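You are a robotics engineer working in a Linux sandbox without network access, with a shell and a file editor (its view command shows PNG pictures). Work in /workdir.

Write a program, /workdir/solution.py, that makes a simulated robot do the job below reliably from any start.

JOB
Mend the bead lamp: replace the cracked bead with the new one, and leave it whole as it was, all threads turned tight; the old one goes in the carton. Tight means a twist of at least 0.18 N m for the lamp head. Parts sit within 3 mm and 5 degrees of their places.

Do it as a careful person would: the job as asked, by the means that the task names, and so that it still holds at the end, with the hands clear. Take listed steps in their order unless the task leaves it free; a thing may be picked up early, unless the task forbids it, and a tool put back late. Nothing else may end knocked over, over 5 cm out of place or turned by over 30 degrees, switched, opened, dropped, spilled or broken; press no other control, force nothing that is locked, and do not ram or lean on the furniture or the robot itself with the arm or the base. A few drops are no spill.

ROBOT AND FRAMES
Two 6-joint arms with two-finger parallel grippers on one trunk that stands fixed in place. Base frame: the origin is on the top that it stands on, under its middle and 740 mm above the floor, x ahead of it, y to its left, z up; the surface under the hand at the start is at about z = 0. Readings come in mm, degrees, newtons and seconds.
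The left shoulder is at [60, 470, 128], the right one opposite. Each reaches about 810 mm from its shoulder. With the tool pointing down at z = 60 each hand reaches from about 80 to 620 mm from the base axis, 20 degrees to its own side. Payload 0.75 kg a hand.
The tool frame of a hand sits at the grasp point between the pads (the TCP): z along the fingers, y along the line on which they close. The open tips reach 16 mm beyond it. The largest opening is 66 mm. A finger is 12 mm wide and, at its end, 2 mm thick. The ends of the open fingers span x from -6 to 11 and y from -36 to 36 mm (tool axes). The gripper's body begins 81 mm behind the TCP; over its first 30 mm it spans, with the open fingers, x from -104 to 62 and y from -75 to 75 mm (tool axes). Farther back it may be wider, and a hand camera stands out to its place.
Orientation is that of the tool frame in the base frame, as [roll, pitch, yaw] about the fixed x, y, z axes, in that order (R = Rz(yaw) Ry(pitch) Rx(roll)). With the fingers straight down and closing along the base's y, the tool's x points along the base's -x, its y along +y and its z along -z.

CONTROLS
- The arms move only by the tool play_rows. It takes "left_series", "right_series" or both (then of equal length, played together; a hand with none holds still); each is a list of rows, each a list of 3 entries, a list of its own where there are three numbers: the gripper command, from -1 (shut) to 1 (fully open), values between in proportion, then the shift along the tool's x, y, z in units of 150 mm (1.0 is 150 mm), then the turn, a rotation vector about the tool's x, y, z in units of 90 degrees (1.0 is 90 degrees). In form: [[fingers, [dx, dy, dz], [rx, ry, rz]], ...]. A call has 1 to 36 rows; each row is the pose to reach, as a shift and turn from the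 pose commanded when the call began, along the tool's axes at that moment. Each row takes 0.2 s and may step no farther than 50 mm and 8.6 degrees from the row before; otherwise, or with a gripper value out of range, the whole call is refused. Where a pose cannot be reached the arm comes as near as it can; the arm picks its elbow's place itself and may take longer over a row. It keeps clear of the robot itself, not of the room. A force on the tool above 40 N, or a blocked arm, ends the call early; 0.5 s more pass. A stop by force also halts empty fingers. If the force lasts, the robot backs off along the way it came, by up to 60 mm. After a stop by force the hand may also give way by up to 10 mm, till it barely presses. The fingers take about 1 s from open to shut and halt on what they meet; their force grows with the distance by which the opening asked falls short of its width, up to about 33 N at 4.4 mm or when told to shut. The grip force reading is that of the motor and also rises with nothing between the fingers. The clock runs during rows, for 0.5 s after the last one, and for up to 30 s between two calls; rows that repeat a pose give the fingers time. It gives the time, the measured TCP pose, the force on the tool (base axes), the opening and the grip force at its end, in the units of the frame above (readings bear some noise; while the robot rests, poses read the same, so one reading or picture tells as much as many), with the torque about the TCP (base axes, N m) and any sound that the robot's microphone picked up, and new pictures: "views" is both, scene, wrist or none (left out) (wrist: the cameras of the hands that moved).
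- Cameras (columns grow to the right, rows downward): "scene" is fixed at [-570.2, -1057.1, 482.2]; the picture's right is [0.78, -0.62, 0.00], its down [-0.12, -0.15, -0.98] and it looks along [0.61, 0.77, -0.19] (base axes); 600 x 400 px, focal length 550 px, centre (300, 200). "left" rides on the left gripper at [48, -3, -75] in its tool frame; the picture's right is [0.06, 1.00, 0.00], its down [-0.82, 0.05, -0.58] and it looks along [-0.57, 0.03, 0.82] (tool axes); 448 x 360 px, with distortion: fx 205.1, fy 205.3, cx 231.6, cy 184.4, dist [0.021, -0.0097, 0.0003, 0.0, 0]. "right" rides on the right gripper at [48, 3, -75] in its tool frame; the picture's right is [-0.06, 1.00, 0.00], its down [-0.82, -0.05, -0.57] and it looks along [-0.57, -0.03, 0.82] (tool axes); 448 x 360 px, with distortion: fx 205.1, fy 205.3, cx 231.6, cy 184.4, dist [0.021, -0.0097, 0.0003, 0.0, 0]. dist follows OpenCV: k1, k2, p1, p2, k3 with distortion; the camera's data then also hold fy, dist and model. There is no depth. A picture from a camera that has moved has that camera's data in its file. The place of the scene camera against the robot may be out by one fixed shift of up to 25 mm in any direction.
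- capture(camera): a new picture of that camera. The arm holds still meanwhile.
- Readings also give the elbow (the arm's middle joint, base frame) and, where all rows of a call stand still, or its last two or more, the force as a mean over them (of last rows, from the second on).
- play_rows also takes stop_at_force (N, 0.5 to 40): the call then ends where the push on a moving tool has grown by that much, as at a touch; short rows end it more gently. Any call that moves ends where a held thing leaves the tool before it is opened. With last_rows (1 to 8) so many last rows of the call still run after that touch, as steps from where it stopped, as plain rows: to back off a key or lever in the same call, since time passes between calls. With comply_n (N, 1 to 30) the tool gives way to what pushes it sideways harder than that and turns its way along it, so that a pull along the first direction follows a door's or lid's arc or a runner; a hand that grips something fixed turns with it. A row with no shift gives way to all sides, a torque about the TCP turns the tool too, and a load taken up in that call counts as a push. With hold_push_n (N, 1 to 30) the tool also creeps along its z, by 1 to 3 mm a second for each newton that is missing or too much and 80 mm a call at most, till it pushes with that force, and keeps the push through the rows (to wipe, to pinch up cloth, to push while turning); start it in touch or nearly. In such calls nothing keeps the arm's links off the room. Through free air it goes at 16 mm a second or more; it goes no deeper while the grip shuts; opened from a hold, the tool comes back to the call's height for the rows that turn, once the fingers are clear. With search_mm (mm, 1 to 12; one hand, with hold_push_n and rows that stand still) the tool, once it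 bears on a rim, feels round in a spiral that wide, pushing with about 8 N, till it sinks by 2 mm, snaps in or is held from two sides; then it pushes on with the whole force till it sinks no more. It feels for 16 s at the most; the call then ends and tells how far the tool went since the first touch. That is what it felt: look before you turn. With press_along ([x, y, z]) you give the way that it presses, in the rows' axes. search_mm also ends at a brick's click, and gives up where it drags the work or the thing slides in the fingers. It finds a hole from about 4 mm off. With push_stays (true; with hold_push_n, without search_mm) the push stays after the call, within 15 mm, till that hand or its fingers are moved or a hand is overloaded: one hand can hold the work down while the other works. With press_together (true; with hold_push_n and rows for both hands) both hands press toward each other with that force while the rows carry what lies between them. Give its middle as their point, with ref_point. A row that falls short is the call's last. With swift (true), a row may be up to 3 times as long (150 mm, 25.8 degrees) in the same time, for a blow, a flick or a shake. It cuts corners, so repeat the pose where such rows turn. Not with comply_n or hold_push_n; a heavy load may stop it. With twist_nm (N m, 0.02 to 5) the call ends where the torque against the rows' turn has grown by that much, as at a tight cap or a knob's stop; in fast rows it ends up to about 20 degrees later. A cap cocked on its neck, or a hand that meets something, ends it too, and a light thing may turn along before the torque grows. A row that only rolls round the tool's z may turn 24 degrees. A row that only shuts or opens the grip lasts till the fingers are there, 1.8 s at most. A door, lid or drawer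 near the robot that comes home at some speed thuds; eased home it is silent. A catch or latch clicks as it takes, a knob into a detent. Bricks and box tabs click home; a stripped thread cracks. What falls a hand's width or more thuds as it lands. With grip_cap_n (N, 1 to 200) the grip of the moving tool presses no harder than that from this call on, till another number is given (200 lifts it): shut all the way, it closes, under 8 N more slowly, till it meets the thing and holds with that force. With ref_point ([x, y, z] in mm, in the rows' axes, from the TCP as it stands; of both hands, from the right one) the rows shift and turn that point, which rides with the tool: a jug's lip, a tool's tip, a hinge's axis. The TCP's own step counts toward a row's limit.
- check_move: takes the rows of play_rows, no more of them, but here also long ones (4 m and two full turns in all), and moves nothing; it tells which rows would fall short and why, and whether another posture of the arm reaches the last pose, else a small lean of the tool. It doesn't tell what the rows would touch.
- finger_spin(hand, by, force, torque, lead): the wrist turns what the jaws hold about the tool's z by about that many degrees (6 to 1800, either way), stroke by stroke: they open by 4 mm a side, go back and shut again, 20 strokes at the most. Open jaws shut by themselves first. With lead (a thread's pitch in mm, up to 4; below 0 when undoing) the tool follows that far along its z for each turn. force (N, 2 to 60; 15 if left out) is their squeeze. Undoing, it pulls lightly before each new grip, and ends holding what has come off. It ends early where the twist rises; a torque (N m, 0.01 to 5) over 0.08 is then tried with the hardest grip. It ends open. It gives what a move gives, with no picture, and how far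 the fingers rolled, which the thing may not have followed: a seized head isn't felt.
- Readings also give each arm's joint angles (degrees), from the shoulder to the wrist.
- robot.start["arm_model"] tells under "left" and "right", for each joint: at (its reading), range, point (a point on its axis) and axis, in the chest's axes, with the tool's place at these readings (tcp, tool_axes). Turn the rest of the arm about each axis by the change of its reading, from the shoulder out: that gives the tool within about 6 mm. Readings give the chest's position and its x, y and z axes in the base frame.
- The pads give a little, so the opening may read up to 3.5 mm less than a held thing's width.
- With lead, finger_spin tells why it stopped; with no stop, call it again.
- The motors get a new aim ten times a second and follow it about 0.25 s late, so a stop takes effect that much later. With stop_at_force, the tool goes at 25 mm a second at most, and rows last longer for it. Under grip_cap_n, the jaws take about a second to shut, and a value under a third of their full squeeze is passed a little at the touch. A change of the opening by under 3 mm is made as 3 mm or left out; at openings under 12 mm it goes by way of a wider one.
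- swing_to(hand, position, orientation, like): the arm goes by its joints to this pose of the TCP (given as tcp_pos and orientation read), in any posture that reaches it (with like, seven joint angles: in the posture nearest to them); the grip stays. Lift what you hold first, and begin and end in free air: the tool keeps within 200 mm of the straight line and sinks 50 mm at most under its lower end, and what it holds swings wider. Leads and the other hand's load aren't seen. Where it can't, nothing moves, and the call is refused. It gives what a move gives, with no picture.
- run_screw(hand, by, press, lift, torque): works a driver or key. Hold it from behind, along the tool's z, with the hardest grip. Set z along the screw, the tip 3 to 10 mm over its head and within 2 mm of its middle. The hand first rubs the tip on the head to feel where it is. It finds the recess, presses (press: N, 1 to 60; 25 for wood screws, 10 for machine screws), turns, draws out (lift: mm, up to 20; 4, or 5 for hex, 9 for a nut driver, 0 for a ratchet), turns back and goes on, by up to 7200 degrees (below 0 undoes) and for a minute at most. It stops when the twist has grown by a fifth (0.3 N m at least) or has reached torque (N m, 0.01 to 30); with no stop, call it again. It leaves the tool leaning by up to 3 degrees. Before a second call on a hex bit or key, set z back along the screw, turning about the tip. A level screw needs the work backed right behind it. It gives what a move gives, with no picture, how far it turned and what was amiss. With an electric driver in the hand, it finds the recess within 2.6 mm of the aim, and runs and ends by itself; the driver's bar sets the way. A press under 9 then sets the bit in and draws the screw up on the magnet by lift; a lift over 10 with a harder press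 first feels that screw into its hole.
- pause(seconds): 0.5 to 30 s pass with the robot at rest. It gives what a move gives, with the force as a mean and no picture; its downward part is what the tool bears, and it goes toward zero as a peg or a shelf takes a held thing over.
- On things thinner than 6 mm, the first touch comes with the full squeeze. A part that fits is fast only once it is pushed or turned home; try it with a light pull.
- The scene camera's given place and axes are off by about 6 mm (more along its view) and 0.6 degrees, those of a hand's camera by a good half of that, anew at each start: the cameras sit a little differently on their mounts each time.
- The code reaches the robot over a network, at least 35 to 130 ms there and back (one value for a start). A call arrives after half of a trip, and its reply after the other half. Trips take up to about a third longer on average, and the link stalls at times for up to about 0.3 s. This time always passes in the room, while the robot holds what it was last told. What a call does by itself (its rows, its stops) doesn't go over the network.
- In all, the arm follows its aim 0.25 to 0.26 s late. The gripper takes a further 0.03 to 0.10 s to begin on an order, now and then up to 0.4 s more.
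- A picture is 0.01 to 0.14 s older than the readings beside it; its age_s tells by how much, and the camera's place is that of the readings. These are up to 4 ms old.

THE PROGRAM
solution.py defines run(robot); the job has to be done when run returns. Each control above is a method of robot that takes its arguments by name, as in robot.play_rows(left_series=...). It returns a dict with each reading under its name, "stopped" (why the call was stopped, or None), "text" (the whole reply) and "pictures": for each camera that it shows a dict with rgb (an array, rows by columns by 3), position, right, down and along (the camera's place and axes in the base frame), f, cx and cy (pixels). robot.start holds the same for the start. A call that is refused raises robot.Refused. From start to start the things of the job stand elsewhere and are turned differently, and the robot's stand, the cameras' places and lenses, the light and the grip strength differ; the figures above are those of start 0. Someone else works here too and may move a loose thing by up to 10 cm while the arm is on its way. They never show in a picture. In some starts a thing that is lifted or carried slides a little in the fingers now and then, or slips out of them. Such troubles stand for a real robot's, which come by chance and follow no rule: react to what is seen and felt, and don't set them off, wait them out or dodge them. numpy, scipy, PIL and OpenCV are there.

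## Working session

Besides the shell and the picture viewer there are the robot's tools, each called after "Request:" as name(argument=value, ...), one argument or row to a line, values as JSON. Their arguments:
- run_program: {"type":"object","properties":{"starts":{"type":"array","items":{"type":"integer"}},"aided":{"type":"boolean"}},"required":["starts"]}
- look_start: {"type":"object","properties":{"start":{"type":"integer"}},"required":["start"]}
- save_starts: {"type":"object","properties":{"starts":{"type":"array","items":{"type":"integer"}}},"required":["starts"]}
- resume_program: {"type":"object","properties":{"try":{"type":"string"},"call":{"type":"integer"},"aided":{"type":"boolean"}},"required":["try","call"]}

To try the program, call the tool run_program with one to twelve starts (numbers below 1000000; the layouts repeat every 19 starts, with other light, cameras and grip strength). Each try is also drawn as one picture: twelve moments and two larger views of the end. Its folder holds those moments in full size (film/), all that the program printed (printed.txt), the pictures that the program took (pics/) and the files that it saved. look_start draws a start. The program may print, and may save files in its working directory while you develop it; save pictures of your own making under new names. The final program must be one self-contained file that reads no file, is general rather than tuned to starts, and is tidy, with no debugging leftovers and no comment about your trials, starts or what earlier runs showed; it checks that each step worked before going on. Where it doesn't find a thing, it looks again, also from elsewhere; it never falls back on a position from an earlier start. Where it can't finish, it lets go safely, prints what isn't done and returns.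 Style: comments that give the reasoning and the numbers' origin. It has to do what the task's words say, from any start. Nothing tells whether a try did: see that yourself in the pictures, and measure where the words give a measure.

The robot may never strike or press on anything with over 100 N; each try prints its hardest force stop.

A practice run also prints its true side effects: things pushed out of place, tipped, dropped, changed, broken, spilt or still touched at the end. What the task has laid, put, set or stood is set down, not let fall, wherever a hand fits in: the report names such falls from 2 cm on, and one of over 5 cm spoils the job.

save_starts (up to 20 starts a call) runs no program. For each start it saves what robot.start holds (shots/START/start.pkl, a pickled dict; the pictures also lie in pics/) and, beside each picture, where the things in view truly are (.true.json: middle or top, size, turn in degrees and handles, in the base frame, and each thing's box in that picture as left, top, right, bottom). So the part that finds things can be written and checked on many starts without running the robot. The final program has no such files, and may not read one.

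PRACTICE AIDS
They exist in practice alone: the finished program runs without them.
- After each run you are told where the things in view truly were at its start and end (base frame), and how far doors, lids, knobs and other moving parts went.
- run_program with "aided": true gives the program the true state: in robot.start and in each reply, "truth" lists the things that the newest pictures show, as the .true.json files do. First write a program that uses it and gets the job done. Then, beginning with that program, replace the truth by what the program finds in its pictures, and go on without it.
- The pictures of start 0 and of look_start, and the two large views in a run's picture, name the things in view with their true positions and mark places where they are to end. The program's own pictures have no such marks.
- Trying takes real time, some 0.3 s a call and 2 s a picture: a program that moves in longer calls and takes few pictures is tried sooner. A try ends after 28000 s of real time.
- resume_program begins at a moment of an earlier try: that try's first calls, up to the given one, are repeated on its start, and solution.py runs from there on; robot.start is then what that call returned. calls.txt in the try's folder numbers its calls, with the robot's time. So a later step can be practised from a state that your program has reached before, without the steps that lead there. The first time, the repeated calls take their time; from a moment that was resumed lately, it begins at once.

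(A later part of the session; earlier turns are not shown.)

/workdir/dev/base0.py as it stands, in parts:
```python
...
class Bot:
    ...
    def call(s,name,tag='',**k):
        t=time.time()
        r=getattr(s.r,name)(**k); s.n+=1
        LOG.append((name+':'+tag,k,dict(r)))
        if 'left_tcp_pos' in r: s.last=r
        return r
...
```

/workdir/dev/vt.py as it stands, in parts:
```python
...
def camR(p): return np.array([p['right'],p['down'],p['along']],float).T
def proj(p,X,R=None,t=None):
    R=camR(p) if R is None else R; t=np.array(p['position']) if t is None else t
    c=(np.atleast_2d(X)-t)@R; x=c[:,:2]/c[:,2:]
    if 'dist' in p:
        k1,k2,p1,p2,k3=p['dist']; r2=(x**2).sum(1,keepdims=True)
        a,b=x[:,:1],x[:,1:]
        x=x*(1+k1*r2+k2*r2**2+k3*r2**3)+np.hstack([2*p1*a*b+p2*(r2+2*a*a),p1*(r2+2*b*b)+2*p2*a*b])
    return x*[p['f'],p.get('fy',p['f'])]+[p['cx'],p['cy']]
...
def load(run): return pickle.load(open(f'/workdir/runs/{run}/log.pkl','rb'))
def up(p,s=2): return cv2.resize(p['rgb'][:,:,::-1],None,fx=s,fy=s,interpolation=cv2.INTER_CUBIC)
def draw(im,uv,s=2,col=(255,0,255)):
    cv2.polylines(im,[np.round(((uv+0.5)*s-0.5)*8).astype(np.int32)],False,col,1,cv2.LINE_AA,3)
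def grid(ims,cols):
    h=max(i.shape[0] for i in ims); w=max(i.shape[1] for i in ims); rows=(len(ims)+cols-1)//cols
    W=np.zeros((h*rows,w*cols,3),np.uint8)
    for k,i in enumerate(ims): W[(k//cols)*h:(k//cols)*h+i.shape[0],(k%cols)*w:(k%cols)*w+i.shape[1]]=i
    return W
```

View /workdir/viz/m.png

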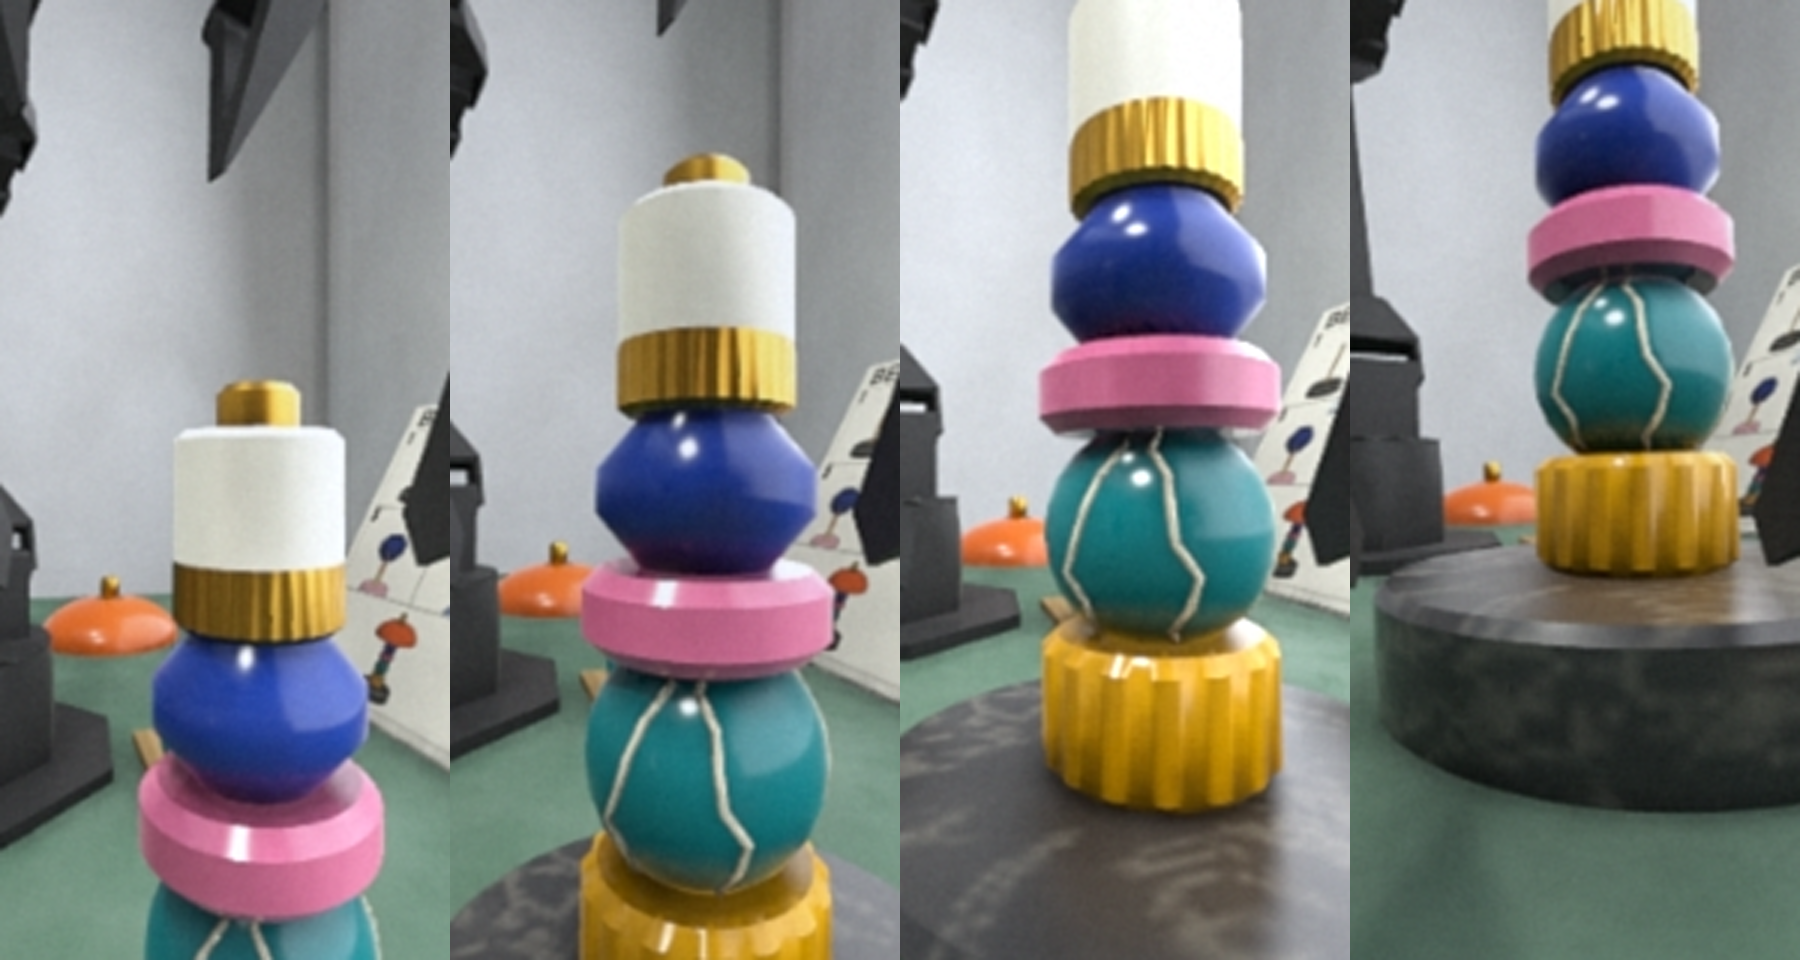

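View /workdir/viz/m2.png

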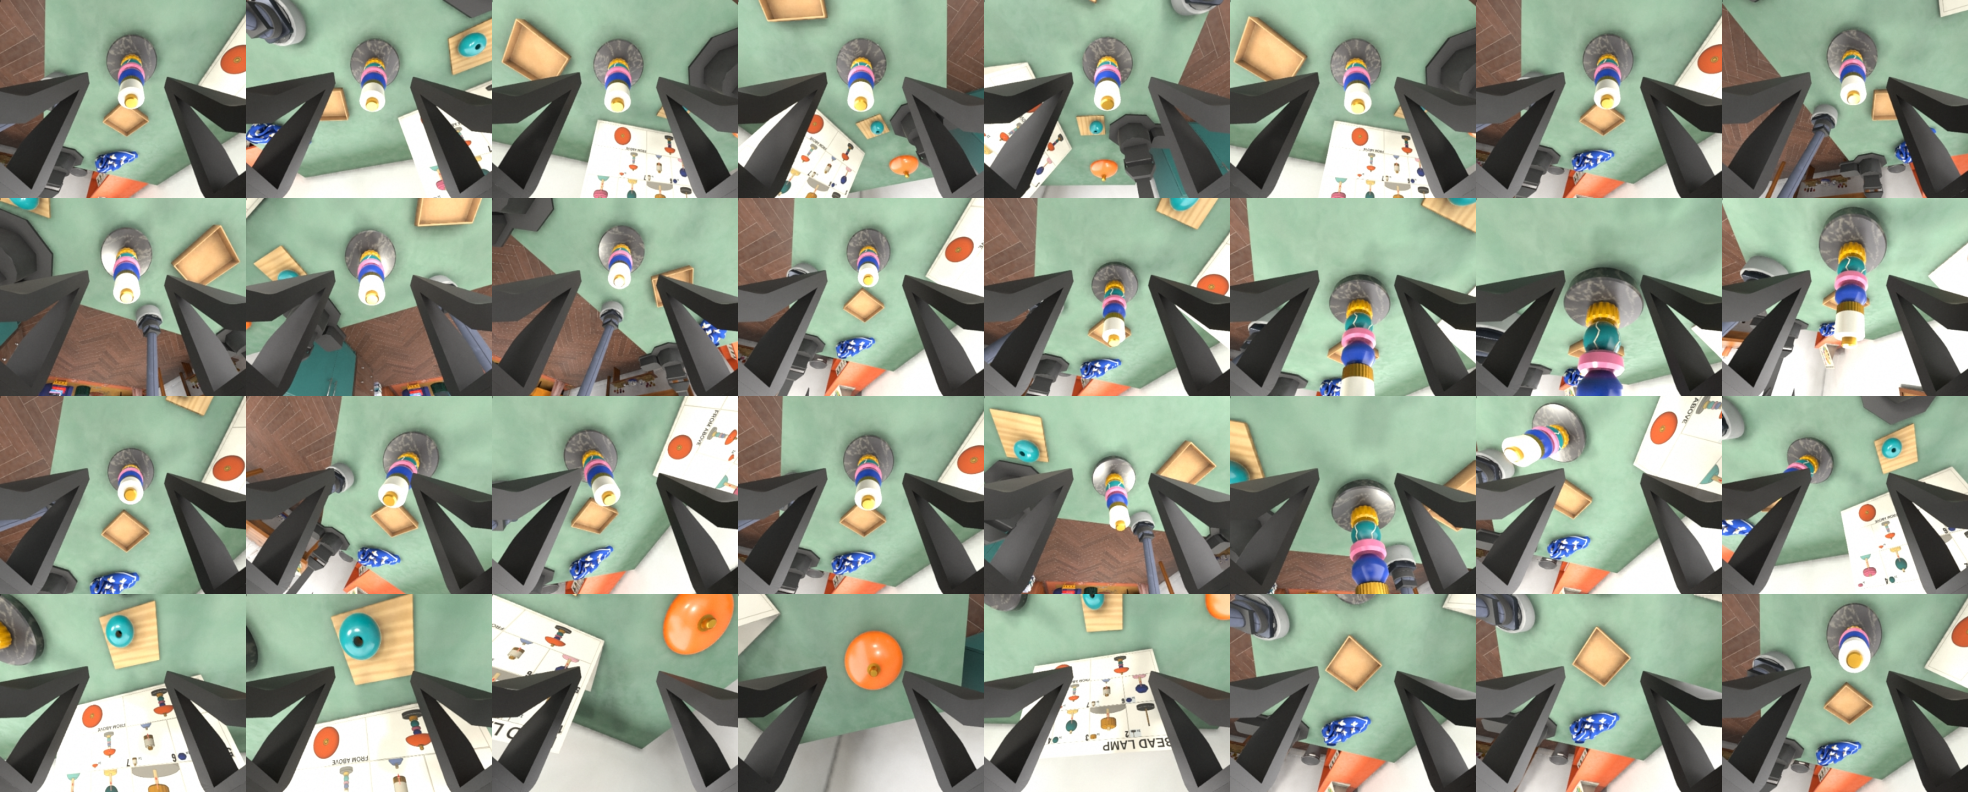

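```bash
cd /workdir; cat > dev/fit0.py <<'EOF'
import numpy as np, cv2
from scipy.spatial.transform import Rotation as Rot
from vt import *
def rv(v): return Rot.from_rotvec(v).as_matrix()
def rpy(o): return Rot.from_euler('xyz',o,degrees=True).as_matrix()
def sphere(r,h,n=15):
    a=np.linspace(-np.arcsin(h/r),np.arcsin(h/r),n); return np.c_[r*np.cos(a),r*np.sin(a)]
PROF=dict(
 foot=np.array([(70,0),(70,27),(67,30.)]),
 drum=np.array([(23,-15),(26,-12),(26,12),(23,15.)]),
 bead=sphere(26,23),
 disc=np.array([(24,-9),(27,-5.5),(27,5.5),(24,9.)]),
 spindle=np.array([(13,-17),(19,-11),(24,-4),(24,4),(19,11),(13,17.)]),
 head=np.array([(20,0),(20,45),(18,47.)]),
 stub=np.array([(9.5,47),(9.5,55.5),(8,57)]),
)
ANG=np.linspace(0,2*np.pi,96,endpoint=False)
def rings(prof,c,R=np.eye(3)):
    X=np.stack([prof[:,:1]*np.cos(ANG),prof[:,:1]*np.sin(ANG),prof[:,1:]+0*ANG],-1).reshape(-1,3)
    return X@R.T+c
def box(c,sx,sy,z0,z1,yaw):
    X=np.array([(i*sx/2,j*sy/2,z) for i in(-1,1) for j in (-1,1) for z in (z0,z1)],float)
    return X@rv([0,0,np.radians(yaw)]).T+[c[0],c[1],0]
def contour(p,R,t,X,step=3.0):
    c=(X-t)@R
    if c[:,2].min()<15: return None
    x=(c[:,:2]/c[:,2:]*p['f']).astype(np.float32)
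    h=cv2.convexHull(x,returnPoints=False,clockwise=False)[:,0]
    h=np.r_[h,h[0]]; xs=x[h].astype(float); d=np.linalg.norm(np.diff(xs,axis=0),axis=1); s=np.r_[0,np.cumsum(d)]
    n=int(np.clip(s[-1]/step,12,200)); q=(np.arange(n)+.5)*s[-1]/n
    k=np.clip(np.searchsorted(s,q)-1,0,len(d)-1); w=(q-s[k])/np.maximum(d[k],1e-9)
    za,zb=c[h[k],2],c[h[k+1],2]; w3=w*za/(w*za+(1-w)*zb)
    P=X[h[k]]*(1-w3[:,None])+X[h[k+1]]*w3[:,None]
    tg=(xs[k+1]-xs[k])/np.maximum(d[k],1e-9)[:,None]; N=np.c_[tg[:,1],-tg[:,0]]
    if ((xs[k]-xs.mean(0))*N).sum()<0: N=-N
    return P,N,proj(p,X[h],R,t),c[:,2].mean(),(h[k],h[k+1],w3)
def fingermask(p,left=True):
    m=np.zeros((360,448),np.uint8)
    cv2.fillPoly(m,[np.array([(0,150),(165,122),(172,155),(75,360),(0,360)]),np.array([(448,170),(297,132),(290,160),(365,360),(448,360)])],1)
    return m
def edges(p,R,t,objs,K,mask=None):
    img=cv2.GaussianBlur(p['rgb'].astype(np.float32),(0,0),0.7)
    C=[contour(p,R,t,X) for X in objs]; out=[]
    for i,c in enumerate(C):
        if c is None: continue
        P,N,hull,z,idx=c; uv=proj(p,P,R,t)
        ok=(uv[:,0]>2)&(uv[:,0]<445)&(uv[:,1]>2)&(uv[:,1]<357)
        if mask is not None: ok&=mask[np.clip(uv[:,1].astype(int),0,359),np.clip(uv[:,0].astype(int),0,447)]==0
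        di=np.linalg.norm(objs[i].mean(0)-t)
        for j,o in enumerate(C):
            if j==i or o is None: continue
            H=o[2].astype(np.float32)
            dd=np.array([cv2.pointPolygonTest(H,(float(a),float(b)),True) for a,b in uv])
            if np.linalg.norm(objs[j].mean(0)-t)<di: ok&=dd<-2.5
            else: ok&=np.abs(dd)>2.5
        if not ok.any(): continue
        P,N,uv=P[ok],N[ok],uv[ok]; idx=[a[ok] for a in idx]
        s=np.arange(-K-1,K+1.01,0.5); T=np.c_[-N[:,1],N[:,0]]
        prof=0
        for o in (-1,0,1):
            q=(uv+o*T)[:,None]+s[None,:,None]*N[:,None]
            prof=prof+cv2.remap(img,q[...,0].astype(np.float32),q[...,1].astype(np.float32),cv2.INTER_LINEAR,borderMode=cv2.BORDER_REPLICATE)/3
        g=np.linalg.norm(prof[:,2:]-prof[:,:-2],axis=2); ss=s[1:-1]
        sc=g*np.exp(-0.5*(ss/K)**2); k=np.clip(sc.argmax(1),1,len(ss)-2); r=np.arange(len(k))
        a,b,cc=g[r,k-1],g[r,k],g[r,k+1]; good=(b>=a)&(b>=cc)&(b>8)
        off=ss[k]+0.5*np.clip(0.5*(a-cc)/np.minimum(a-2*b+cc,-1e-6),-1,1)
        out.append((i,P[good],N[good],(uv+off[:,None]*N)[good],[a[good] for a in idx]))
    return out
def fitcam(p,R,t,objs,Ks=(12,12,8,5,3,2,2),mask=None,sig=(10,np.radians(3))):
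    R0,t0=R,t; x=np.zeros(6); W=np.r_[[1/sig[1]]*3,[1/sig[0]]*3]
    for K in Ks:
        E=edges(p,rv(x[:3])@R0,t0+x[3:],objs,K,mask)
        if not E: return None
        P,N,U=[np.vstack([e[k] for e in E]) for k in (1,2,3)]
        if len(P)<20: return None
        f=lambda x:((proj(p,P,rv(x[:3])@R0,t0+x[3:])-U)*N).sum(1)
        for it in range(6):
            r=f(x); J=np.stack([(f(x+np.eye(6)[k]*1e-4)-r)/1e-4 for k in range(6)],1)
            c=max(K/3,0.5); w=1/(1+(r/c)**2)/c**2/4
            H=J.T@(J*w[:,None])+np.diag(W**2); x=x-np.linalg.solve(H,J.T@(w*r)+W**2*x)
    return rv(x[:3])@R0,t0+x[3:],H,np.median(np.abs(r)),len(r),E
def lamp(c,head=True):
    o=[rings(PROF['foot'],[*c,0]),rings(PROF['drum'],[*c,45]),rings(PROF['bead'],[*c,83]),rings(PROF['disc'],[*c,115]),rings(PROF['spindle'],[*c,141])]
    if head: o+=[rings(PROF['head'],[*c,158]),rings(PROF['stub'],[*c,158])]
    return o
def views(run):
    out=[]; last=None
    for n,k,r in load(run):
        if 'left_tcp_pos' in r: last=r
        if n!='start':
            for c,p in r.get('pictures',{}).items(): out.append((c,p,last,r))
    return out
def overlay(p,R,t,objs,s=2,E=None):
    im=up(p,s)
    for X in objs:
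        c=contour(p,R,t,X)
        if c is not None: draw(im,c[2],s)
    return im
EOF
cat > /tmp/a.py <<'EOF'
import sys; sys.path.insert(0,'/workdir/dev')
from fit0 import *
V=views('004_start0')
objs=lamp((182,175))+[box((256,-40),130,130,0,28,-108),box((238,436),110,110,0,8,-85),rings(PROF['bead'],[217,417,31])]
res=[];ims=[]
for i,(c,p,rd,r) in enumerate(V):
    R0,t0=camR(p),np.array(p['position']); R0=Rot.from_matrix(R0).as_matrix()
    best=None
    for tr in range(8):
        rs=np.random.RandomState(tr)
        o=fitcam(p,rv(rs.randn(3)*0.025*(tr>0))@R0,t0+rs.randn(3)*6*(tr>0),objs,mask=fingermask(p))
        if o is not None:
            P,N,U=[np.vstack([e[k] for e in o[5]]) for k in (1,2,3)]
            sc=(np.abs(((proj(p,P,o[0],o[1])-U)*N).sum(1))<0.7).sum()
            if best is None or sc>best[0]: best=(sc,o)
    if best is None: print(i,'none'); res.append(None); continue
    o=best[1]; R,t=o[:2]; res.append(o)
    Rt=rpy(rd[c+'_orientation']); pt=np.array(rd[c+'_tcp_pos'])
    D=R@R0.T; tcp=t+D@(pt-t0)
    print(i,c,'q',np.delete(rd[c+'_joint angles'],2),'rot',np.round(Rot.from_matrix(D).as_rotvec(degrees=True),1),'dcam',np.round(t-t0,1),'dtcp',np.round(tcp-pt,1),round(o[3],2),best[0],o[4])
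    ims.append(overlay(p,R,t,objs,2))
pickle.dump(res,open('/tmp/res4.pkl','wb'))
cv2.imwrite('/workdir/viz/m.png',grid([ims[i] for i in (1,3,6,18)],2))
EOF
time python3 /tmp/a.py
```

```text
0 right q [79.3 16.8 90.   0.4 18.4 -0.3] rot [ 0.4 -3.1  2.5] dcam [-8.3  6.  -7. ] dtcp [-11.9   6.8  -5.4] 0.21 104 125
1 right q [79.3 21.1 93.9 -2.2  9.4  2. ] rot [ 3.1 -4.   1.6] dcam [-11.5   7.4 -15. ] dtcp [-14.    7.9  -9.1] 0.43 129 156
2 right q [79.2 24.7 97.7  7.2  2.6 -7.3] rot [ 0.5 -2.5  3.2] dcam [-6.8  4.2 -7.3] dtcp [-11.6   5.1  -5.8] 0.39 162 207
3 right q [ 79.   25.7 105.7  -3.   -6.4   2.9] rot [1. 4. 0.] dcam [ 0.6  4.1 -5. ] dtcp [ 0.3  4.2 -4.7] 0.44 33 45
4 left q [ 67.7 -16.4  99.1   0.   97.5   0.3] rot [-0.9  1.1 -2.4] dcam [-0.2 -0.1  3.5] dtcp [-3.5 -2.1  3.9] 0.33 138 163
5 left q [ 74.6 -14.9  97.2  -0.1  97.   51.7] rot [-0.5  2.  -2.2] dcam [3.3 0.  0.9] dtcp [ 0.1 -2.3 -0.4] 0.24 209 232
6 left q [76.4 -6.5 89.6 -0.1 96.9 99. ] rot [-0.9  2.1 -2.1] dcam [1.8 4.7 2. ] dtcp [-0.2  2.   0.2] 0.2 202 225
7 left q [7.350e+01 0.000e+00 8.200e+01 1.000e-01 9.800e+01 1.406e+02] rot [-1.1  1.5 -1.7] dcam [-2.1  5.1  2.1] dtcp [-2.7  3.3  0.9] 0.37 197 223
8 left q [ 70.4   2.3  79.1  -0.2  98.4 162.7] rot [-1.1  1.6 -2.1] dcam [-4.1  5.8  0.4] dtcp [-4.4  4.5 -0.4] 0.18 171 191
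9 left q [76.  -4.6 88.6  0.1 97.5 99.1] rot [-1.   2.1 -2.1] dcam [1.8 5.  2.5] dtcp [-0.2  2.3  0.7] 0.21 209 231
10 left q [ 67.4 -17.1  99.8   0.3  96.8  -0.2] rot [-0.7  0.9 -2.4] dcam [-1.4 -1.2  4.7] dtcp [-4.5 -2.9  5. ] 0.26 140 172
11 left q [ 60.4 -14.7  96.9   0.2  97.  -52.2] rot [-0.9  1.7 -3.4] dcam [ 1.3 -3.7  3.5] dtcp [-3.6 -3.8  4.8] 0.34 132 158
12 left q [ 58.7  -6.4  89.4  -0.1  97.  -99.1] rot [-1.3  1.5 -1.9] dcam [-3.3 -1.6  1.8] dtcp [-5.8 -1.8  3.5] 0.44 179 243
13 left q [  61.3   -0.3   82.2    0.    97.8 -140.6] rot [-1.3  1.2 -2.1] dcam [-6.6  0.   0.3] dtcp [-7.6  0.1  0.9] 0.2 200 229
14 left q [ 5.960e+01 -7.400e+00  8.230e+01 -1.000e-01  1.067e+02 -6.900e+01] rot [-1.2  2.  -2.5] dcam [ 1.  -2.4  1.7] dtcp [-3.2 -2.6  3.6] 0.31 120 150
15 left q [ 67.9 -14.2  84.9  -0.5 108.6   0.3] rot [-0.8  1.5 -2.4] dcam [ 1.2 -2.6 -0.3] dtcp [-2.6 -4.4 -0.2] 0.3 148 167
16 left q [ 67.8 -30.8 114.    0.   96.5   0.3] rot [-1.1  1.5 -2.3] dcam [ 0.9 -2.1 -0.3] dtcp [-3.  -4.3  0. ] 0.28 183 204
17 left q [ 6.770e+01 -3.010e+01  1.323e+02  1.000e-01  7.680e+01  0.000e+00] rot [-1.4  1.3 -1.6] dcam [ 0.1 -1.9 -3.1] dtcp [-3.  -4.2 -2.4] 0.35 160 196
18 left q [ 6.750e+01 -2.710e+01  1.436e+02 -1.000e-01  5.340e+01  3.000e-01] rot [-0.8  1.4 -1. ] dcam [ 1.3 -1.4  1.1] dtcp [-1.3 -2.7  1.2] 0.24 149 166
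19 left q [ 67.4 -37.9 133.6   0.   61.5   0. ] rot [-0.1  0.9 -1.1] dcam [-0.1 -4.   3.4] dtcp [-2.2 -4.6  3. ] 0.18 151 177
20 left q [ 6.750e+01 -4.200e+00  8.440e+01  0.000e+00  1.131e+02 -1.000e-01] rot [-1.1  2.1 -2.5] dcam [ 2.9 -3.  -3.9] dtcp [-1.4 -5.1 -3.8] 0.24 164 179
21 left q [ 53.5 -13.8 100.   19.5  99.7 -11.7] rot [-2.4  1.7 -1.2] dcam [ 2.3 -0.   4.4] dtcp [-0.9 -2.9  6.9] 0.26 110 128
22 left q [ 82.3 -16.  100.6 -19.8  98.9  12.2] rot [ 0.4  1.6 -2.3] dcam [-0.9  0.2  3.5] dtcp [-4.3 -1.   2. ] 0.34 137 170
23 left q [ 67.9 -15.9  99.8  -0.4  97.8   0.4] rot [-0.8  1.5 -1.9] dcam [ 0.  -2.8  0.9] dtcp [-3.3 -4.5  1. ] 0.41 136 175
24 left q [  44.7   -3.4   84.7    1.    97.3 -122.5] rot [-1.7  0.4 -1.9] dcam [-6.  -1.9  1.5] dtcp [-7.1 -2.5  2.4] 0.22 205 242
25 left q [ 4.500e+01  0.000e+00  1.083e+02  1.000e-01  7.100e+01 -1.226e+02] rot [-1.3  1.2 -1.6] dcam [-3.1 -3.1 -1.2] dtcp [-5.1 -3.5  0.1] 0.18 176 203
26 left q [ 45.6  -1.   78.1  -0.2 103.5 -22.4] rot [-0.1  0.  -1.7] dcam [-4.9 -7.1 12.1] dtcp [-6.2 -7.9 12.2] 0.23 128 140
27 left q [ 5.480e+01 -3.140e+01  1.049e+02  1.000e-01  1.065e+02  3.500e+01] rot [-0.7  1.6 -2.4] dcam [ 3.5 -3.2  1.3] dtcp [ 0.7 -6.   0.3] 0.15 151 164
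28 left q [  9.7 -34.8 125.9   0.3  88.4  -0.4] rot [-0.5  0.3 -1.7] dcam [ 3.  -7.5  2.8] dtcp [ 2.4 -9.6  2.7] 0.1 166 174
29 left q [ 10.5 -30.3 139.1   0.   71.4   0.5] rot [-0.8 -0.  -1.1] dcam [ 1.9 -4.6  2.1] dtcp [ 1.8 -6.5  2.2] 0.11 171 178
30 none
31 none
32 left q [  1.5 -20.2  91.   -1.3 108.9   1.4] rot [-0.7 -0.7 -2.2] dcam [-2.  -6.3  5.1] dtcp [-0.9 -9.   5.7] 0.09 72 75
33 left q [ 66.4  26.3  38.7  -0.4 115.3  -3.2] rot [-0.4  0.5 -2.2] dcam [-1.9  0.1  9.4] dtcp [-4.3 -1.1  9.6] 0.12 78 82
34 left q [ 67.2  38.6  16.1  -0.3 125.6  -3.1] rot [-0.4  0.3 -2.7] dcam [-0.8 -1.8  6.5] dtcp [-3.4 -3.2  6.7] 0.15 79 79
35 left q [67.7 -5.5 87.9 -0.1 99.  -0.2] rot [-0.9  1.6 -1.3] dcam [ 0.9 -2.4  0.7] dtcp [-2.1 -4.   0.9] 0.22 162 173
real	0m49.501s
user	0m47.434s
sys	0m2.067s
```

View /workdir/viz/m.png

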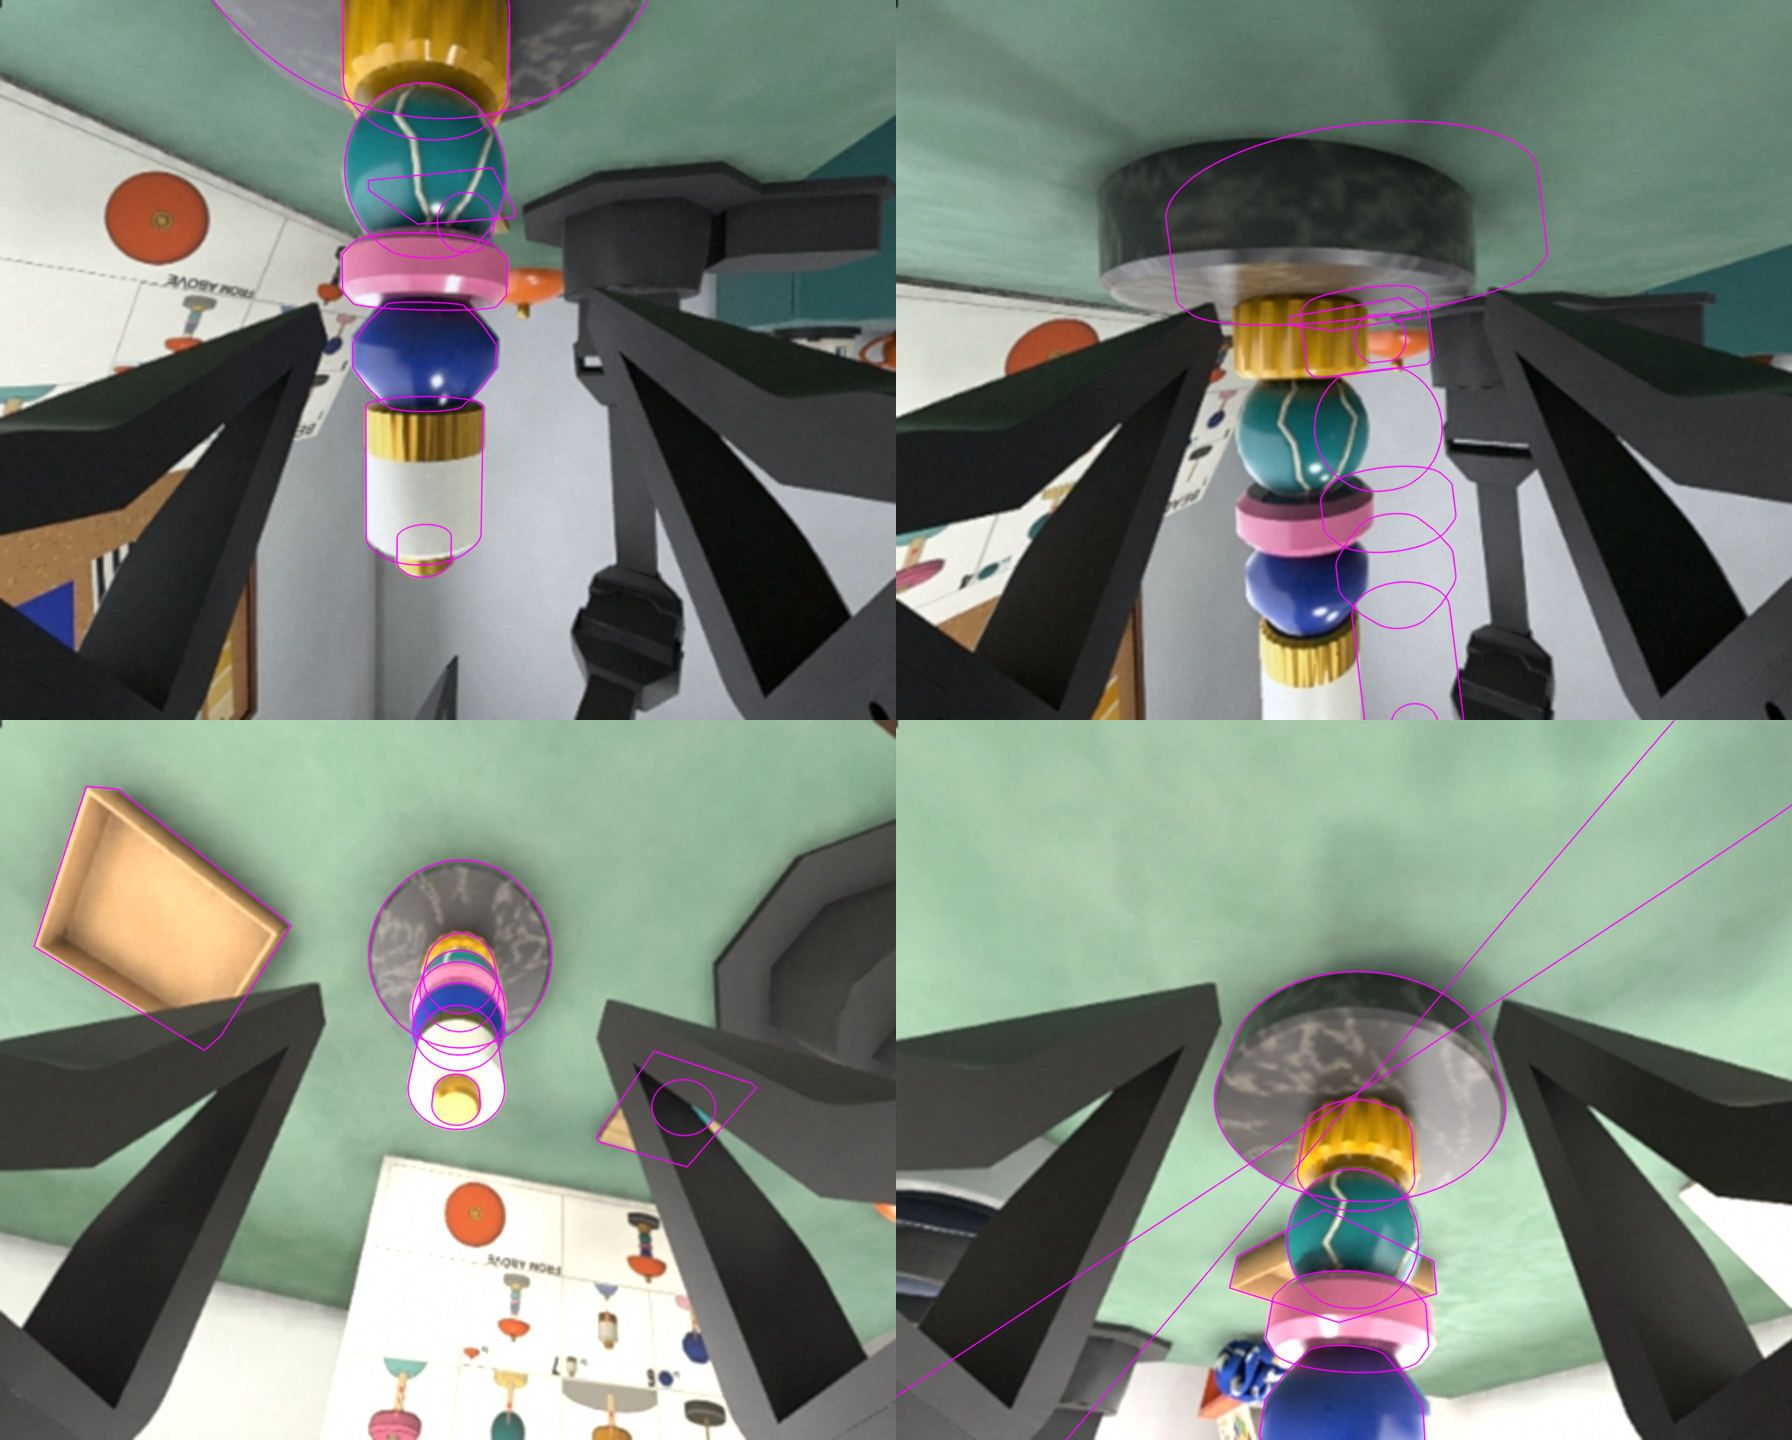

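```bash
cd /workdir; cat > dev/kin0.py <<'EOF'
from fit0 import *
def fk(am,q):
    "returns axes(6,3), points(6,3), R, p in base frame"
    R=np.eye(3); t=np.zeros(3); A=[];P=[]
    for i in (0,1,3,4,5,6):
        a=np.array(am['axis'][i]); a=a/np.linalg.norm(a); p=np.array(am['point'][i])+[0,0,128]
        A.append(R@a); P.append(R@p+t)
        Q=rv(a*np.radians(q[i]-am['at'][i])); t=t+R@(p-Q@p); R=R@Q
    return np.array(A),np.array(P),R@np.array(am['tool_axes']).T,R@(np.array(am['tcp'])+[0,0,128])+t
def corr(A,P,dq):
    R=np.eye(3); t=np.zeros(3)
    for a,p,d in zip(A,P,dq):
        Q=rv(a*d); t=t+R@(p-Q@p); R=R@Q
    return R,t
EOF
cat > /tmp/a.py <<'EOF'
import sys; sys.path.insert(0,'/workdir/dev')
from kin0 import *
from scipy.optimize import least_squares
np.set_printoptions(suppress=True,linewidth=200,precision=2)
V=views('004_start0'); res=pickle.load(open('/tmp/res4.pkl','rb'))
am=pickle.load(open('/workdir/shots/0/start.pkl','rb'))['arm_model']['left']
I=[i for i in range(4,36) if res[i] is not None]
for i in I[::5]:
    rd=V[i][2]; A,P,R,p=fk(am,rd['left_joint angles']); print(p-rd['left_tcp_pos'],Rot.from_matrix(R@rpy(rd['left_orientation']).T).as_rotvec(degrees=True), rpy(rd['left_orientation']).T@(V[i][1]['position']-np.array(rd['left_tcp_pos'])),Rot.from_matrix(rpy(rd['left_orientation']).T@camR(V[i][1])).as_rotvec(degrees=True))
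def objs(s):
    pr={k:v.copy() for k,v in PROF.items()}
    pr['foot'][:,0]+=s[0]; pr['drum'][:,0]+=s[1]; pr['bead']=sphere(26+s[2],23); pr['disc'][:,0]+=s[3]; pr['spindle'][:,0]+=s[4]; pr['head'][:,0]+=s[5]; pr['head'][1:,1]+=s[6]; pr['stub'][:,0]+=s[7]
    c=(182,175)
    return [rings(pr['foot'],[*c,0]),rings(pr['drum'],[*c,45]),rings(pr['bead'],[*c,83]),rings(pr['disc'],[*c,115]),rings(pr['spindle'],[*c,141]),rings(pr['head'],[*c,158]),rings(pr['stub'],[*c,158]),
     box((256+s[8],-40+s[9]),130+s[10],130+s[10],0,28,-108+s[11]),box((238+s[12],436+s[13]),110+s[14],110+s[14],0,8,-85+s[15]),rings(pr['bead'],[217+s[16],417+s[17],31])]
KIN={i:fk(am,V[i][2]['left_joint angles']) for i in I}
def cam(i,dq,m):
    p=V[i][1]; R0=Rot.from_matrix(camR(p)).as_matrix(); t0=np.array(p['position'])
    t0=t0+R0@m[3:]; R0=R0@rv(np.radians(m[:3]))
    R,t=corr(KIN[i][0],KIN[i][1],np.radians(dq)); return R@R0,R@t0+t
def resid(i,R,t,O):
    r=[]
    for k,P,N,U,(a,b,w) in res[i][5]:
        X=O[k][a]*(1-w[:,None])+O[k][b]*w[:,None]
        r.append(((proj(V[i][1],X,R,t)-U)*N).sum(1))
    return np.concatenate(r)
def solve(sv):
    n=len(I)
    def f(x):
        O=objs(x[12:30]); out=[x[:6]/2,x[6:9]/0.4,x[9:12]/3,x[12:30]/0.7]
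        for k,i in enumerate(I):
            d=x[30+6*k:36+6*k] if sv else np.zeros(6)
            r=resid(i,*cam(i,x[:6]+d,x[6:12]),O)/0.4
            out.append(np.sign(r)*np.sqrt(np.log1p(r*r))/1.5)
            if sv: out.append(d/sv)
        return np.concatenate(out)
    return f,30+(6*n if sv else 0)
f,n=solve(0); x0=np.zeros(n)
# init from per-view
def g(x):
    o=[x[:6]/2,x[6:9]/0.4,x[9:12]/3]
    for i in I:
        R,t=cam(i,x[:6],x[6:12]); o+= [Rot.from_matrix(R@res[i][0].T).as_rotvec(degrees=True)/0.5,(t-res[i][1])/2]
    return np.concatenate(o)
x0[:12]=least_squares(g,np.zeros(12)).x; print(x0[:12])
s=least_squares(f,x0,max_nfev=30); x=s.x; print('dq',x[:6],'mount',x[6:12],'shape',x[12:30])
O=objs(x[12:30]); print([round(float(np.median(np.abs(resid(i,*cam(i,x[:6],x[6:12]),O)))),2) for i in I])
f,n=solve(0.25); s=least_squares(f,np.r_[x,np.zeros(n-30)],max_nfev=12); x=s.x; print('dq',x[:6],'mount',x[6:12],'shape',x[12:30])
O=objs(x[12:30])
for k,i in enumerate(I):
    d=x[30+6*k:36+6*k]; rd=V[i][2]
    prev=V[i-1][2]['left_joint angles']
    print(i,np.delete(rd['left_joint angles'],2).round(0),d,np.sign(np.round((np.delete(rd['left_joint angles'],2)-np.delete(prev,2))/1.0)),round(float(np.median(np.abs(resid(i,*cam(i,x[:6]+d,x[6:12]),O)))),2))
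EOF
time python3 /tmp/a.py
```

```text
[-0.03  0.03 -0.03] [0.04 0.01 0.05] [ 48.3   -2.26 -74.02] [-28.14 -26.49  83.73]
[-0.02  0.05 -0.02] [-0.02  0.   -0.07] [ 47.07  -2.37 -74.05] [-28.01 -26.56  83.7 ]
[-0.27  0.04 -0.06] [-0.02 -0.05 -0.03] [ 48.71  -2.88 -73.84] [-28.11 -26.43  83.72]
[-0.01 -0.   -0.27] [0.03 0.03 0.14] [ 48.58  -2.18 -74.25] [-28.15 -26.48  83.68]
[0.08 0.1  0.42] [-0.1  -0.11  0.  ] [ 48.88  -3.56 -74.3 ] [-28.13 -26.41  83.79]
[ 0.21  0.12 -0.06] [-0.   -0.06 -0.06] [ 47.59  -2.17 -73.93] [-28.06 -26.51  83.74]
[-0.3  -0.41  0.23  1.68 -0.1  -2.06  0.11  0.08  0.16 -0.67  3.75  0.85]
dq [-0.52 -0.34  0.35  1.94 -0.29 -2.2 ] mount [ 0.16 -0.04  0.25  0.2   3.47  2.75] shape [-0.33  0.53  0.12  0.71  0.05  0.15 -0.64  0.23 -1.75  1.03 -2.39 -0.12 -0.05 -0.34 -1.71 -0.17 -0.24 -0.52]
[0.44, 0.25, 0.31, 0.25, 0.34, 0.31, 0.45, 0.51, 0.29, 0.22, 0.41, 0.41, 0.33, 0.29, 0.37, 0.35, 0.48, 0.55, 0.52, 0.39, 0.32, 0.43, 0.71, 0.29, 0.11, 0.21, 0.21, 1.27, 0.92, 0.37]
dq [-0.49 -0.35  0.43  1.84 -0.34 -2.23] mount [ 0.21 -0.04  0.08  0.34  4.07  0.7 ] shape [ 0.    0.7   0.19  0.8   0.21  0.27 -0.12  0.28 -0.89  1.11 -1.62 -0.08 -0.16  0.97 -1.19 -0.06 -0.44  0.51]
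4 [ 68. -16.  99.   0.  98.   0.] [ 0.3  -0.24 -0.12 -0.28  0.18 -0.  ] [ 0. -1.  1.  0. -1.  0.] 0.22
5 [ 75. -15.  97.  -0.  97.  52.] [ 0.05  0.14 -0.01 -0.   -0.06  0.06] [ 1.  1. -1.  0.  0.  1.] 0.2
6 [76. -6. 90. -0. 97. 99.] [-0.11  0.15  0.08  0.13 -0.06 -0.02] [ 1.  1. -1.  0.  0.  1.] 0.16
7 [ 74.   0.  82.   0.  98. 141.] [ 0.06  0.    0.16 -0.07 -0.14  0.29] [-1.  1. -1.  0.  1.  1.] 0.18
8 [ 70.   2.  79.  -0.  98. 163.] [ 0.02 -0.13  0.35  0.03 -0.18  0.14] [-1.  1. -1.  0.  0.  1.] 0.18
9 [76. -5. 89.  0. 98. 99.] [-0.14  0.11  0.08  0.14 -0.03 -0.06] [ 1. -1.  1.  0. -1. -1.] 0.16
10 [ 67. -17. 100.   0.  97.  -0.] [ 0.4  -0.25 -0.15 -0.35  0.22  0.05] [-1. -1.  1.  0. -1. -1.] 0.24
11 [ 60. -15.  97.   0.  97. -52.] [-0.27 -0.09 -0.37  0.26  0.45 -0.24] [-1.  1. -1.  0.  0. -1.] 0.29
12 [ 59.  -6.  89.  -0.  97. -99.] [-0.14  0.04 -0.18  0.19  0.2  -0.12] [-1.  1. -1.  0.  0. -1.] 0.24
13 [  61.   -0.   82.    0.   98. -141.] [ 0.03  0.03  0.14  0.1  -0.06  0.01] [ 1.  1. -1.  0.  1. -1.] 0.21
14 [ 60.  -7.  82.  -0. 107. -69.] [-0.03  0.11 -0.14  0.11  0.13 -0.36] [-1. -1.  0.  0.  1.  1.] 0.24
15 [ 68. -14.  85.  -0. 109.   0.] [ 0.16  0.07  0.06 -0.05 -0.11  0.05] [ 1. -1.  1.  0.  1.  1.] 0.31
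16 [ 68. -31. 114.   0.  96.   0.] [ 0.06 -0.11  0.03  0.08 -0.07 -0.03] [ 0. -1.  1.  0. -1.  0.] 0.18
17 [ 68. -30. 132.   0.  77.   0.] [ 0.09 -0.1   0.38  0.   -0.54 -0.06] [ 0.  1.  1.  0. -1.  0.] 0.22
18 [ 68. -27. 144.  -0.  53.   0.] [-0.17  0.02  0.1   0.21 -0.19 -0.24] [ 0.  1.  1.  0. -1.  0.] 0.26
19 [ 67. -38. 134.   0.  62.   0.] [ 0.13  0.09 -0.18 -0.13  0.08  0.08] [ 0. -1. -1.  0.  1.  0.] 0.16
20 [ 68.  -4.  84.   0. 113.  -0.] [ 0.02  0.38  0.31  0.04 -0.49 -0.29] [ 0.  1. -1.  0.  1.  0.] 0.16
21 [ 54. -14. 100.  20. 100. -12.] [-0.29 -0.27 -0.2   0.44  0.4   0.11] [-1. -1.  1.  1. -1. -1.] 0.26
22 [ 82. -16. 101. -20.  99.  12.] [ 0.33 -0.18 -0.07 -0.23  0.22 -0.05] [ 1. -1.  1. -1. -1.  1.] 0.22
23 [ 68. -16. 100.  -0.  98.   0.] [ 0.26 -0.04 -0.02 -0.14 -0.03  0.2 ] [-1.  0. -1.  1. -1. -1.] 0.25
24 [  45.   -3.   85.    1.   97. -122.] [-0.07 -0.06  0.09  0.11 -0.07  0.01] [-1.  1. -1.  1.  0. -1.] 0.17
25 [  45.    0.  108.    0.   71. -123.] [-0.07  0.16 -0.01  0.04 -0.08 -0.16] [ 0.  1.  1. -1. -1.  0.] 0.22
26 [ 46.  -1.  78.  -0. 104. -22.] [-0.17 -0.13 -0.4   0.03  0.46  0.19] [ 1. -1. -1.  0.  1.  1.] 0.41
27 [ 55. -31. 105.   0. 106.  35.] [ 0.02  0.16 -0.06 -0.02 -0.04  0.01] [ 1. -1.  1.  0.  1.  1.] 0.13
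28 [ 10. -35. 126.   0.  88.  -0.] [-0.1   0.09  0.03 -0.07 -0.14 -0.05] [-1. -1.  1.  0. -1. -1.] 0.08
29 [ 10. -30. 139.   0.  71.   0.] [-0.1   0.03  0.07 -0.13 -0.22 -0.02] [ 1.  1.  1.  0. -1.  1.] 0.09
32 [  2. -20.  91.  -1. 109.   1.] [-0.13  0.05 -0.   -0.08 -0.06 -0.02] [ 1. -1. -1. -1.  1.  1.] 0.12
33 [ 66.  26.  39.  -0. 115.  -3.] [-0.12 -0.3   0.03 -0.18  0.35 -0.06] [ 1.  1. -1.  1.  1. -1.] 0.09
34 [ 67.  39.  16.  -0. 126.  -3.] [-0.08  0.05  0.04 -0.13  0.04 -0.1 ] [ 1.  1. -1.  0.  1.  0.] 0.12
35 [68. -6. 88. -0. 99. -0.] [ 0.08  0.21 -0.03 -0.03 -0.14  0.61] [ 0. -1.  1.  0. -1.  1.] 0.2
real	0m57.457s
user	1m2.455s
sys	0m0.223s
```

```bash
cd /workdir; cat > /tmp/a.py <<'EOF'
import sys; sys.path.insert(0,'/workdir/dev')
from kin0 import *
np.set_printoptions(suppress=True,linewidth=200,precision=2)
ims=[]
for s in range(19):
    st=pickle.load(open(f'/workdir/shots/{s}/start.pkl','rb')); p=st['pictures']['left']
    R=rpy(st['left_orientation']); t=np.array(st['left_tcp_pos'])
    print(s,R.T@(p['position']-t),Rot.from_matrix(R.T@camR(p)).as_rotvec(degrees=True),p['f'],p['cx'],p['cy'],p['dist'],st['left_width'])
    im=up(p,2)
    for sg in (-1,1):
        X=np.array([(x,sg*y,16) for x,y in ((-6,33),(6,33),(6,35),(-6,35),(-6,33))])@R.T+t
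        draw(im,proj(p,X),2)
    ims.append(im[160:400,240:680])
cv2.imwrite('/workdir/viz/m.png',grid(ims,4))
V=views('004_start0')
A=[];B=[]
for c,p,rd,r in V[4:]:
    R=rpy(rd['left_orientation']); A.append(np.c_[R,np.eye(3)]); B.append(p['position']-np.array(rd['left_tcp_pos']))
x,res,_,_=np.linalg.lstsq(np.vstack(A),np.concatenate(B),rcond=None); print(x,np.std(np.vstack(A)@x-np.concatenate(B)))
print((np.vstack(A)@x-np.concatenate(B)).reshape(-1,3))
EOF
time python3 /tmp/a.py
```

```text
0 [ 47.75  -1.87 -73.79] [-28.12 -26.56  83.66] 205.1 231.6 184.4 [ 0.02 -0.01  0.    0.    0.  ] 66.0
1 [ 47.32  -1.79 -73.77] [-28.07 -26.4   83.63] 205.1 231.6 184.4 [ 0.02 -0.01  0.    0.    0.  ] 65.9
2 [ 48.94  -2.47 -73.89] [-28.08 -26.46  83.55] 205.1 231.6 184.4 [ 0.02 -0.01  0.    0.    0.  ] 66.0
3 [ 48.02  -3.35 -74.47] [-28.08 -26.35  83.67] 205.1 231.6 184.4 [ 0.02 -0.01  0.    0.    0.  ] 66.0
4 [ 48.4   -2.73 -74.36] [-28.1  -26.44  83.63] 205.1 231.6 184.4 [ 0.02 -0.01  0.    0.    0.  ] 66.0
5 [ 47.26  -3.76 -74.2 ] [-28.08 -26.4   83.64] 205.1 231.6 184.4 [ 0.02 -0.01  0.    0.    0.  ] 66.0
6 [ 48.38  -2.45 -74.15] [-28.1  -26.39  83.61] 205.1 231.6 184.4 [ 0.02 -0.01  0.    0.    0.  ] 65.9
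7 [ 48.65  -2.36 -73.99] [-28.12 -26.42  83.64] 205.1 231.6 184.4 [ 0.02 -0.01  0.    0.    0.  ] 65.9
8 [ 48.69  -2.94 -74.16] [-28.03 -26.52  83.61] 205.1 231.6 184.4 [ 0.02 -0.01  0.    0.    0.  ] 66.0
9 [ 47.79  -1.87 -74.35] [-28.05 -26.45  83.66] 205.1 231.6 184.4 [ 0.02 -0.01  0.    0.    0.  ] 65.9
10 [ 47.42  -2.32 -74.28] [-28.06 -26.43  83.73] 205.1 231.6 184.4 [ 0.02 -0.01  0.    0.    0.  ] 66.1
11 [ 48.91  -2.86 -74.17] [-28.16 -26.39  83.58] 205.1 231.6 184.4 [ 0.02 -0.01  0.    0.    0.  ] 66.0
12 [ 48.99  -2.54 -74.15] [-28.1  -26.47  83.66] 205.1 231.6 184.4 [ 0.02 -0.01  0.    0.    0.  ] 65.9
13 [ 47.29  -2.41 -73.97] [-28.11 -26.42  83.72] 205.1 231.6 184.4 [ 0.02 -0.01  0.    0.    0.  ] 65.9
14 [ 49.01  -3.   -73.88] [-28.1  -26.32  83.57] 205.1 231.6 184.4 [ 0.02 -0.01  0.    0.    0.  ] 65.9
15 [ 47.55  -1.82 -74.29] [-28.07 -26.43  83.46] 205.1 231.6 184.4 [ 0.02 -0.01  0.    0.    0.  ] 66.0
16 [ 47.86  -3.47 -74.14] [-28.02 -26.41  83.59] 205.1 231.6 184.4 [ 0.02 -0.01  0.    0.    0.  ] 66.0
17 [ 48.54  -2.22 -74.09] [-27.93 -26.42  83.54] 205.1 231.6 184.4 [ 0.02 -0.01  0.    0.    0.  ] 66.0
18 [ 47.85  -2.   -73.94] [-28.05 -26.42  83.53] 205.1 231.6 184.4 [ 0.02 -0.01  0.    0.    0.  ] 66.0
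[ 47.96  -2.85 -74.34   0.55   0.73  -0.29] 0.15401937425092896
[[ 0.14  0.19  0.03]
 [-0.25  0.29  0.17]
 [-0.07  0.17 -0.13]
 [ 0.28 -0.08  0.33]
 [-0.05  0.25 -0.36]
 [-0.08 -0.07 -0.02]
 [-0.05  0.13 -0.06]
 [ 0.19 -0.11 -0.17]
 [-0.15 -0.06 -0.07]
 [ 0.28 -0.12 -0.18]
 [ 0.11  0.11  0.2 ]
 [-0.29  0.08 -0.26]
 [-0.04  0.13  0.11]
 [ 0.16 -0.17  0.21]
 [-0.03  0.07  0.19]
 [ 0.14 -0.02  0.03]
 [ 0.2   0.06 -0.11]
 [-0.21 -0.08  0.01]
 [-0.22 -0.01 -0.08]
 [ 0.06 -0.14  0.02]
 [-0.2  -0.16 -0.23]
 [-0.1   0.17  0.16]
 [-0.04 -0.13 -0.05]
 [ 0.26 -0.1  -0.05]
 [ 0.04 -0.14  0.06]
 [ 0.07  0.13  0.12]
 [-0.02 -0.18 -0.2 ]
 [-0.02 -0.14  0.03]
 [-0.1   0.19  0.04]
 [-0.12  0.02  0.08]
 [ 0.09  0.12 -0.09]
 [ 0.03 -0.35  0.29]]
real	0m0.986s
user	0m0.830s
sys	0m0.183s
```

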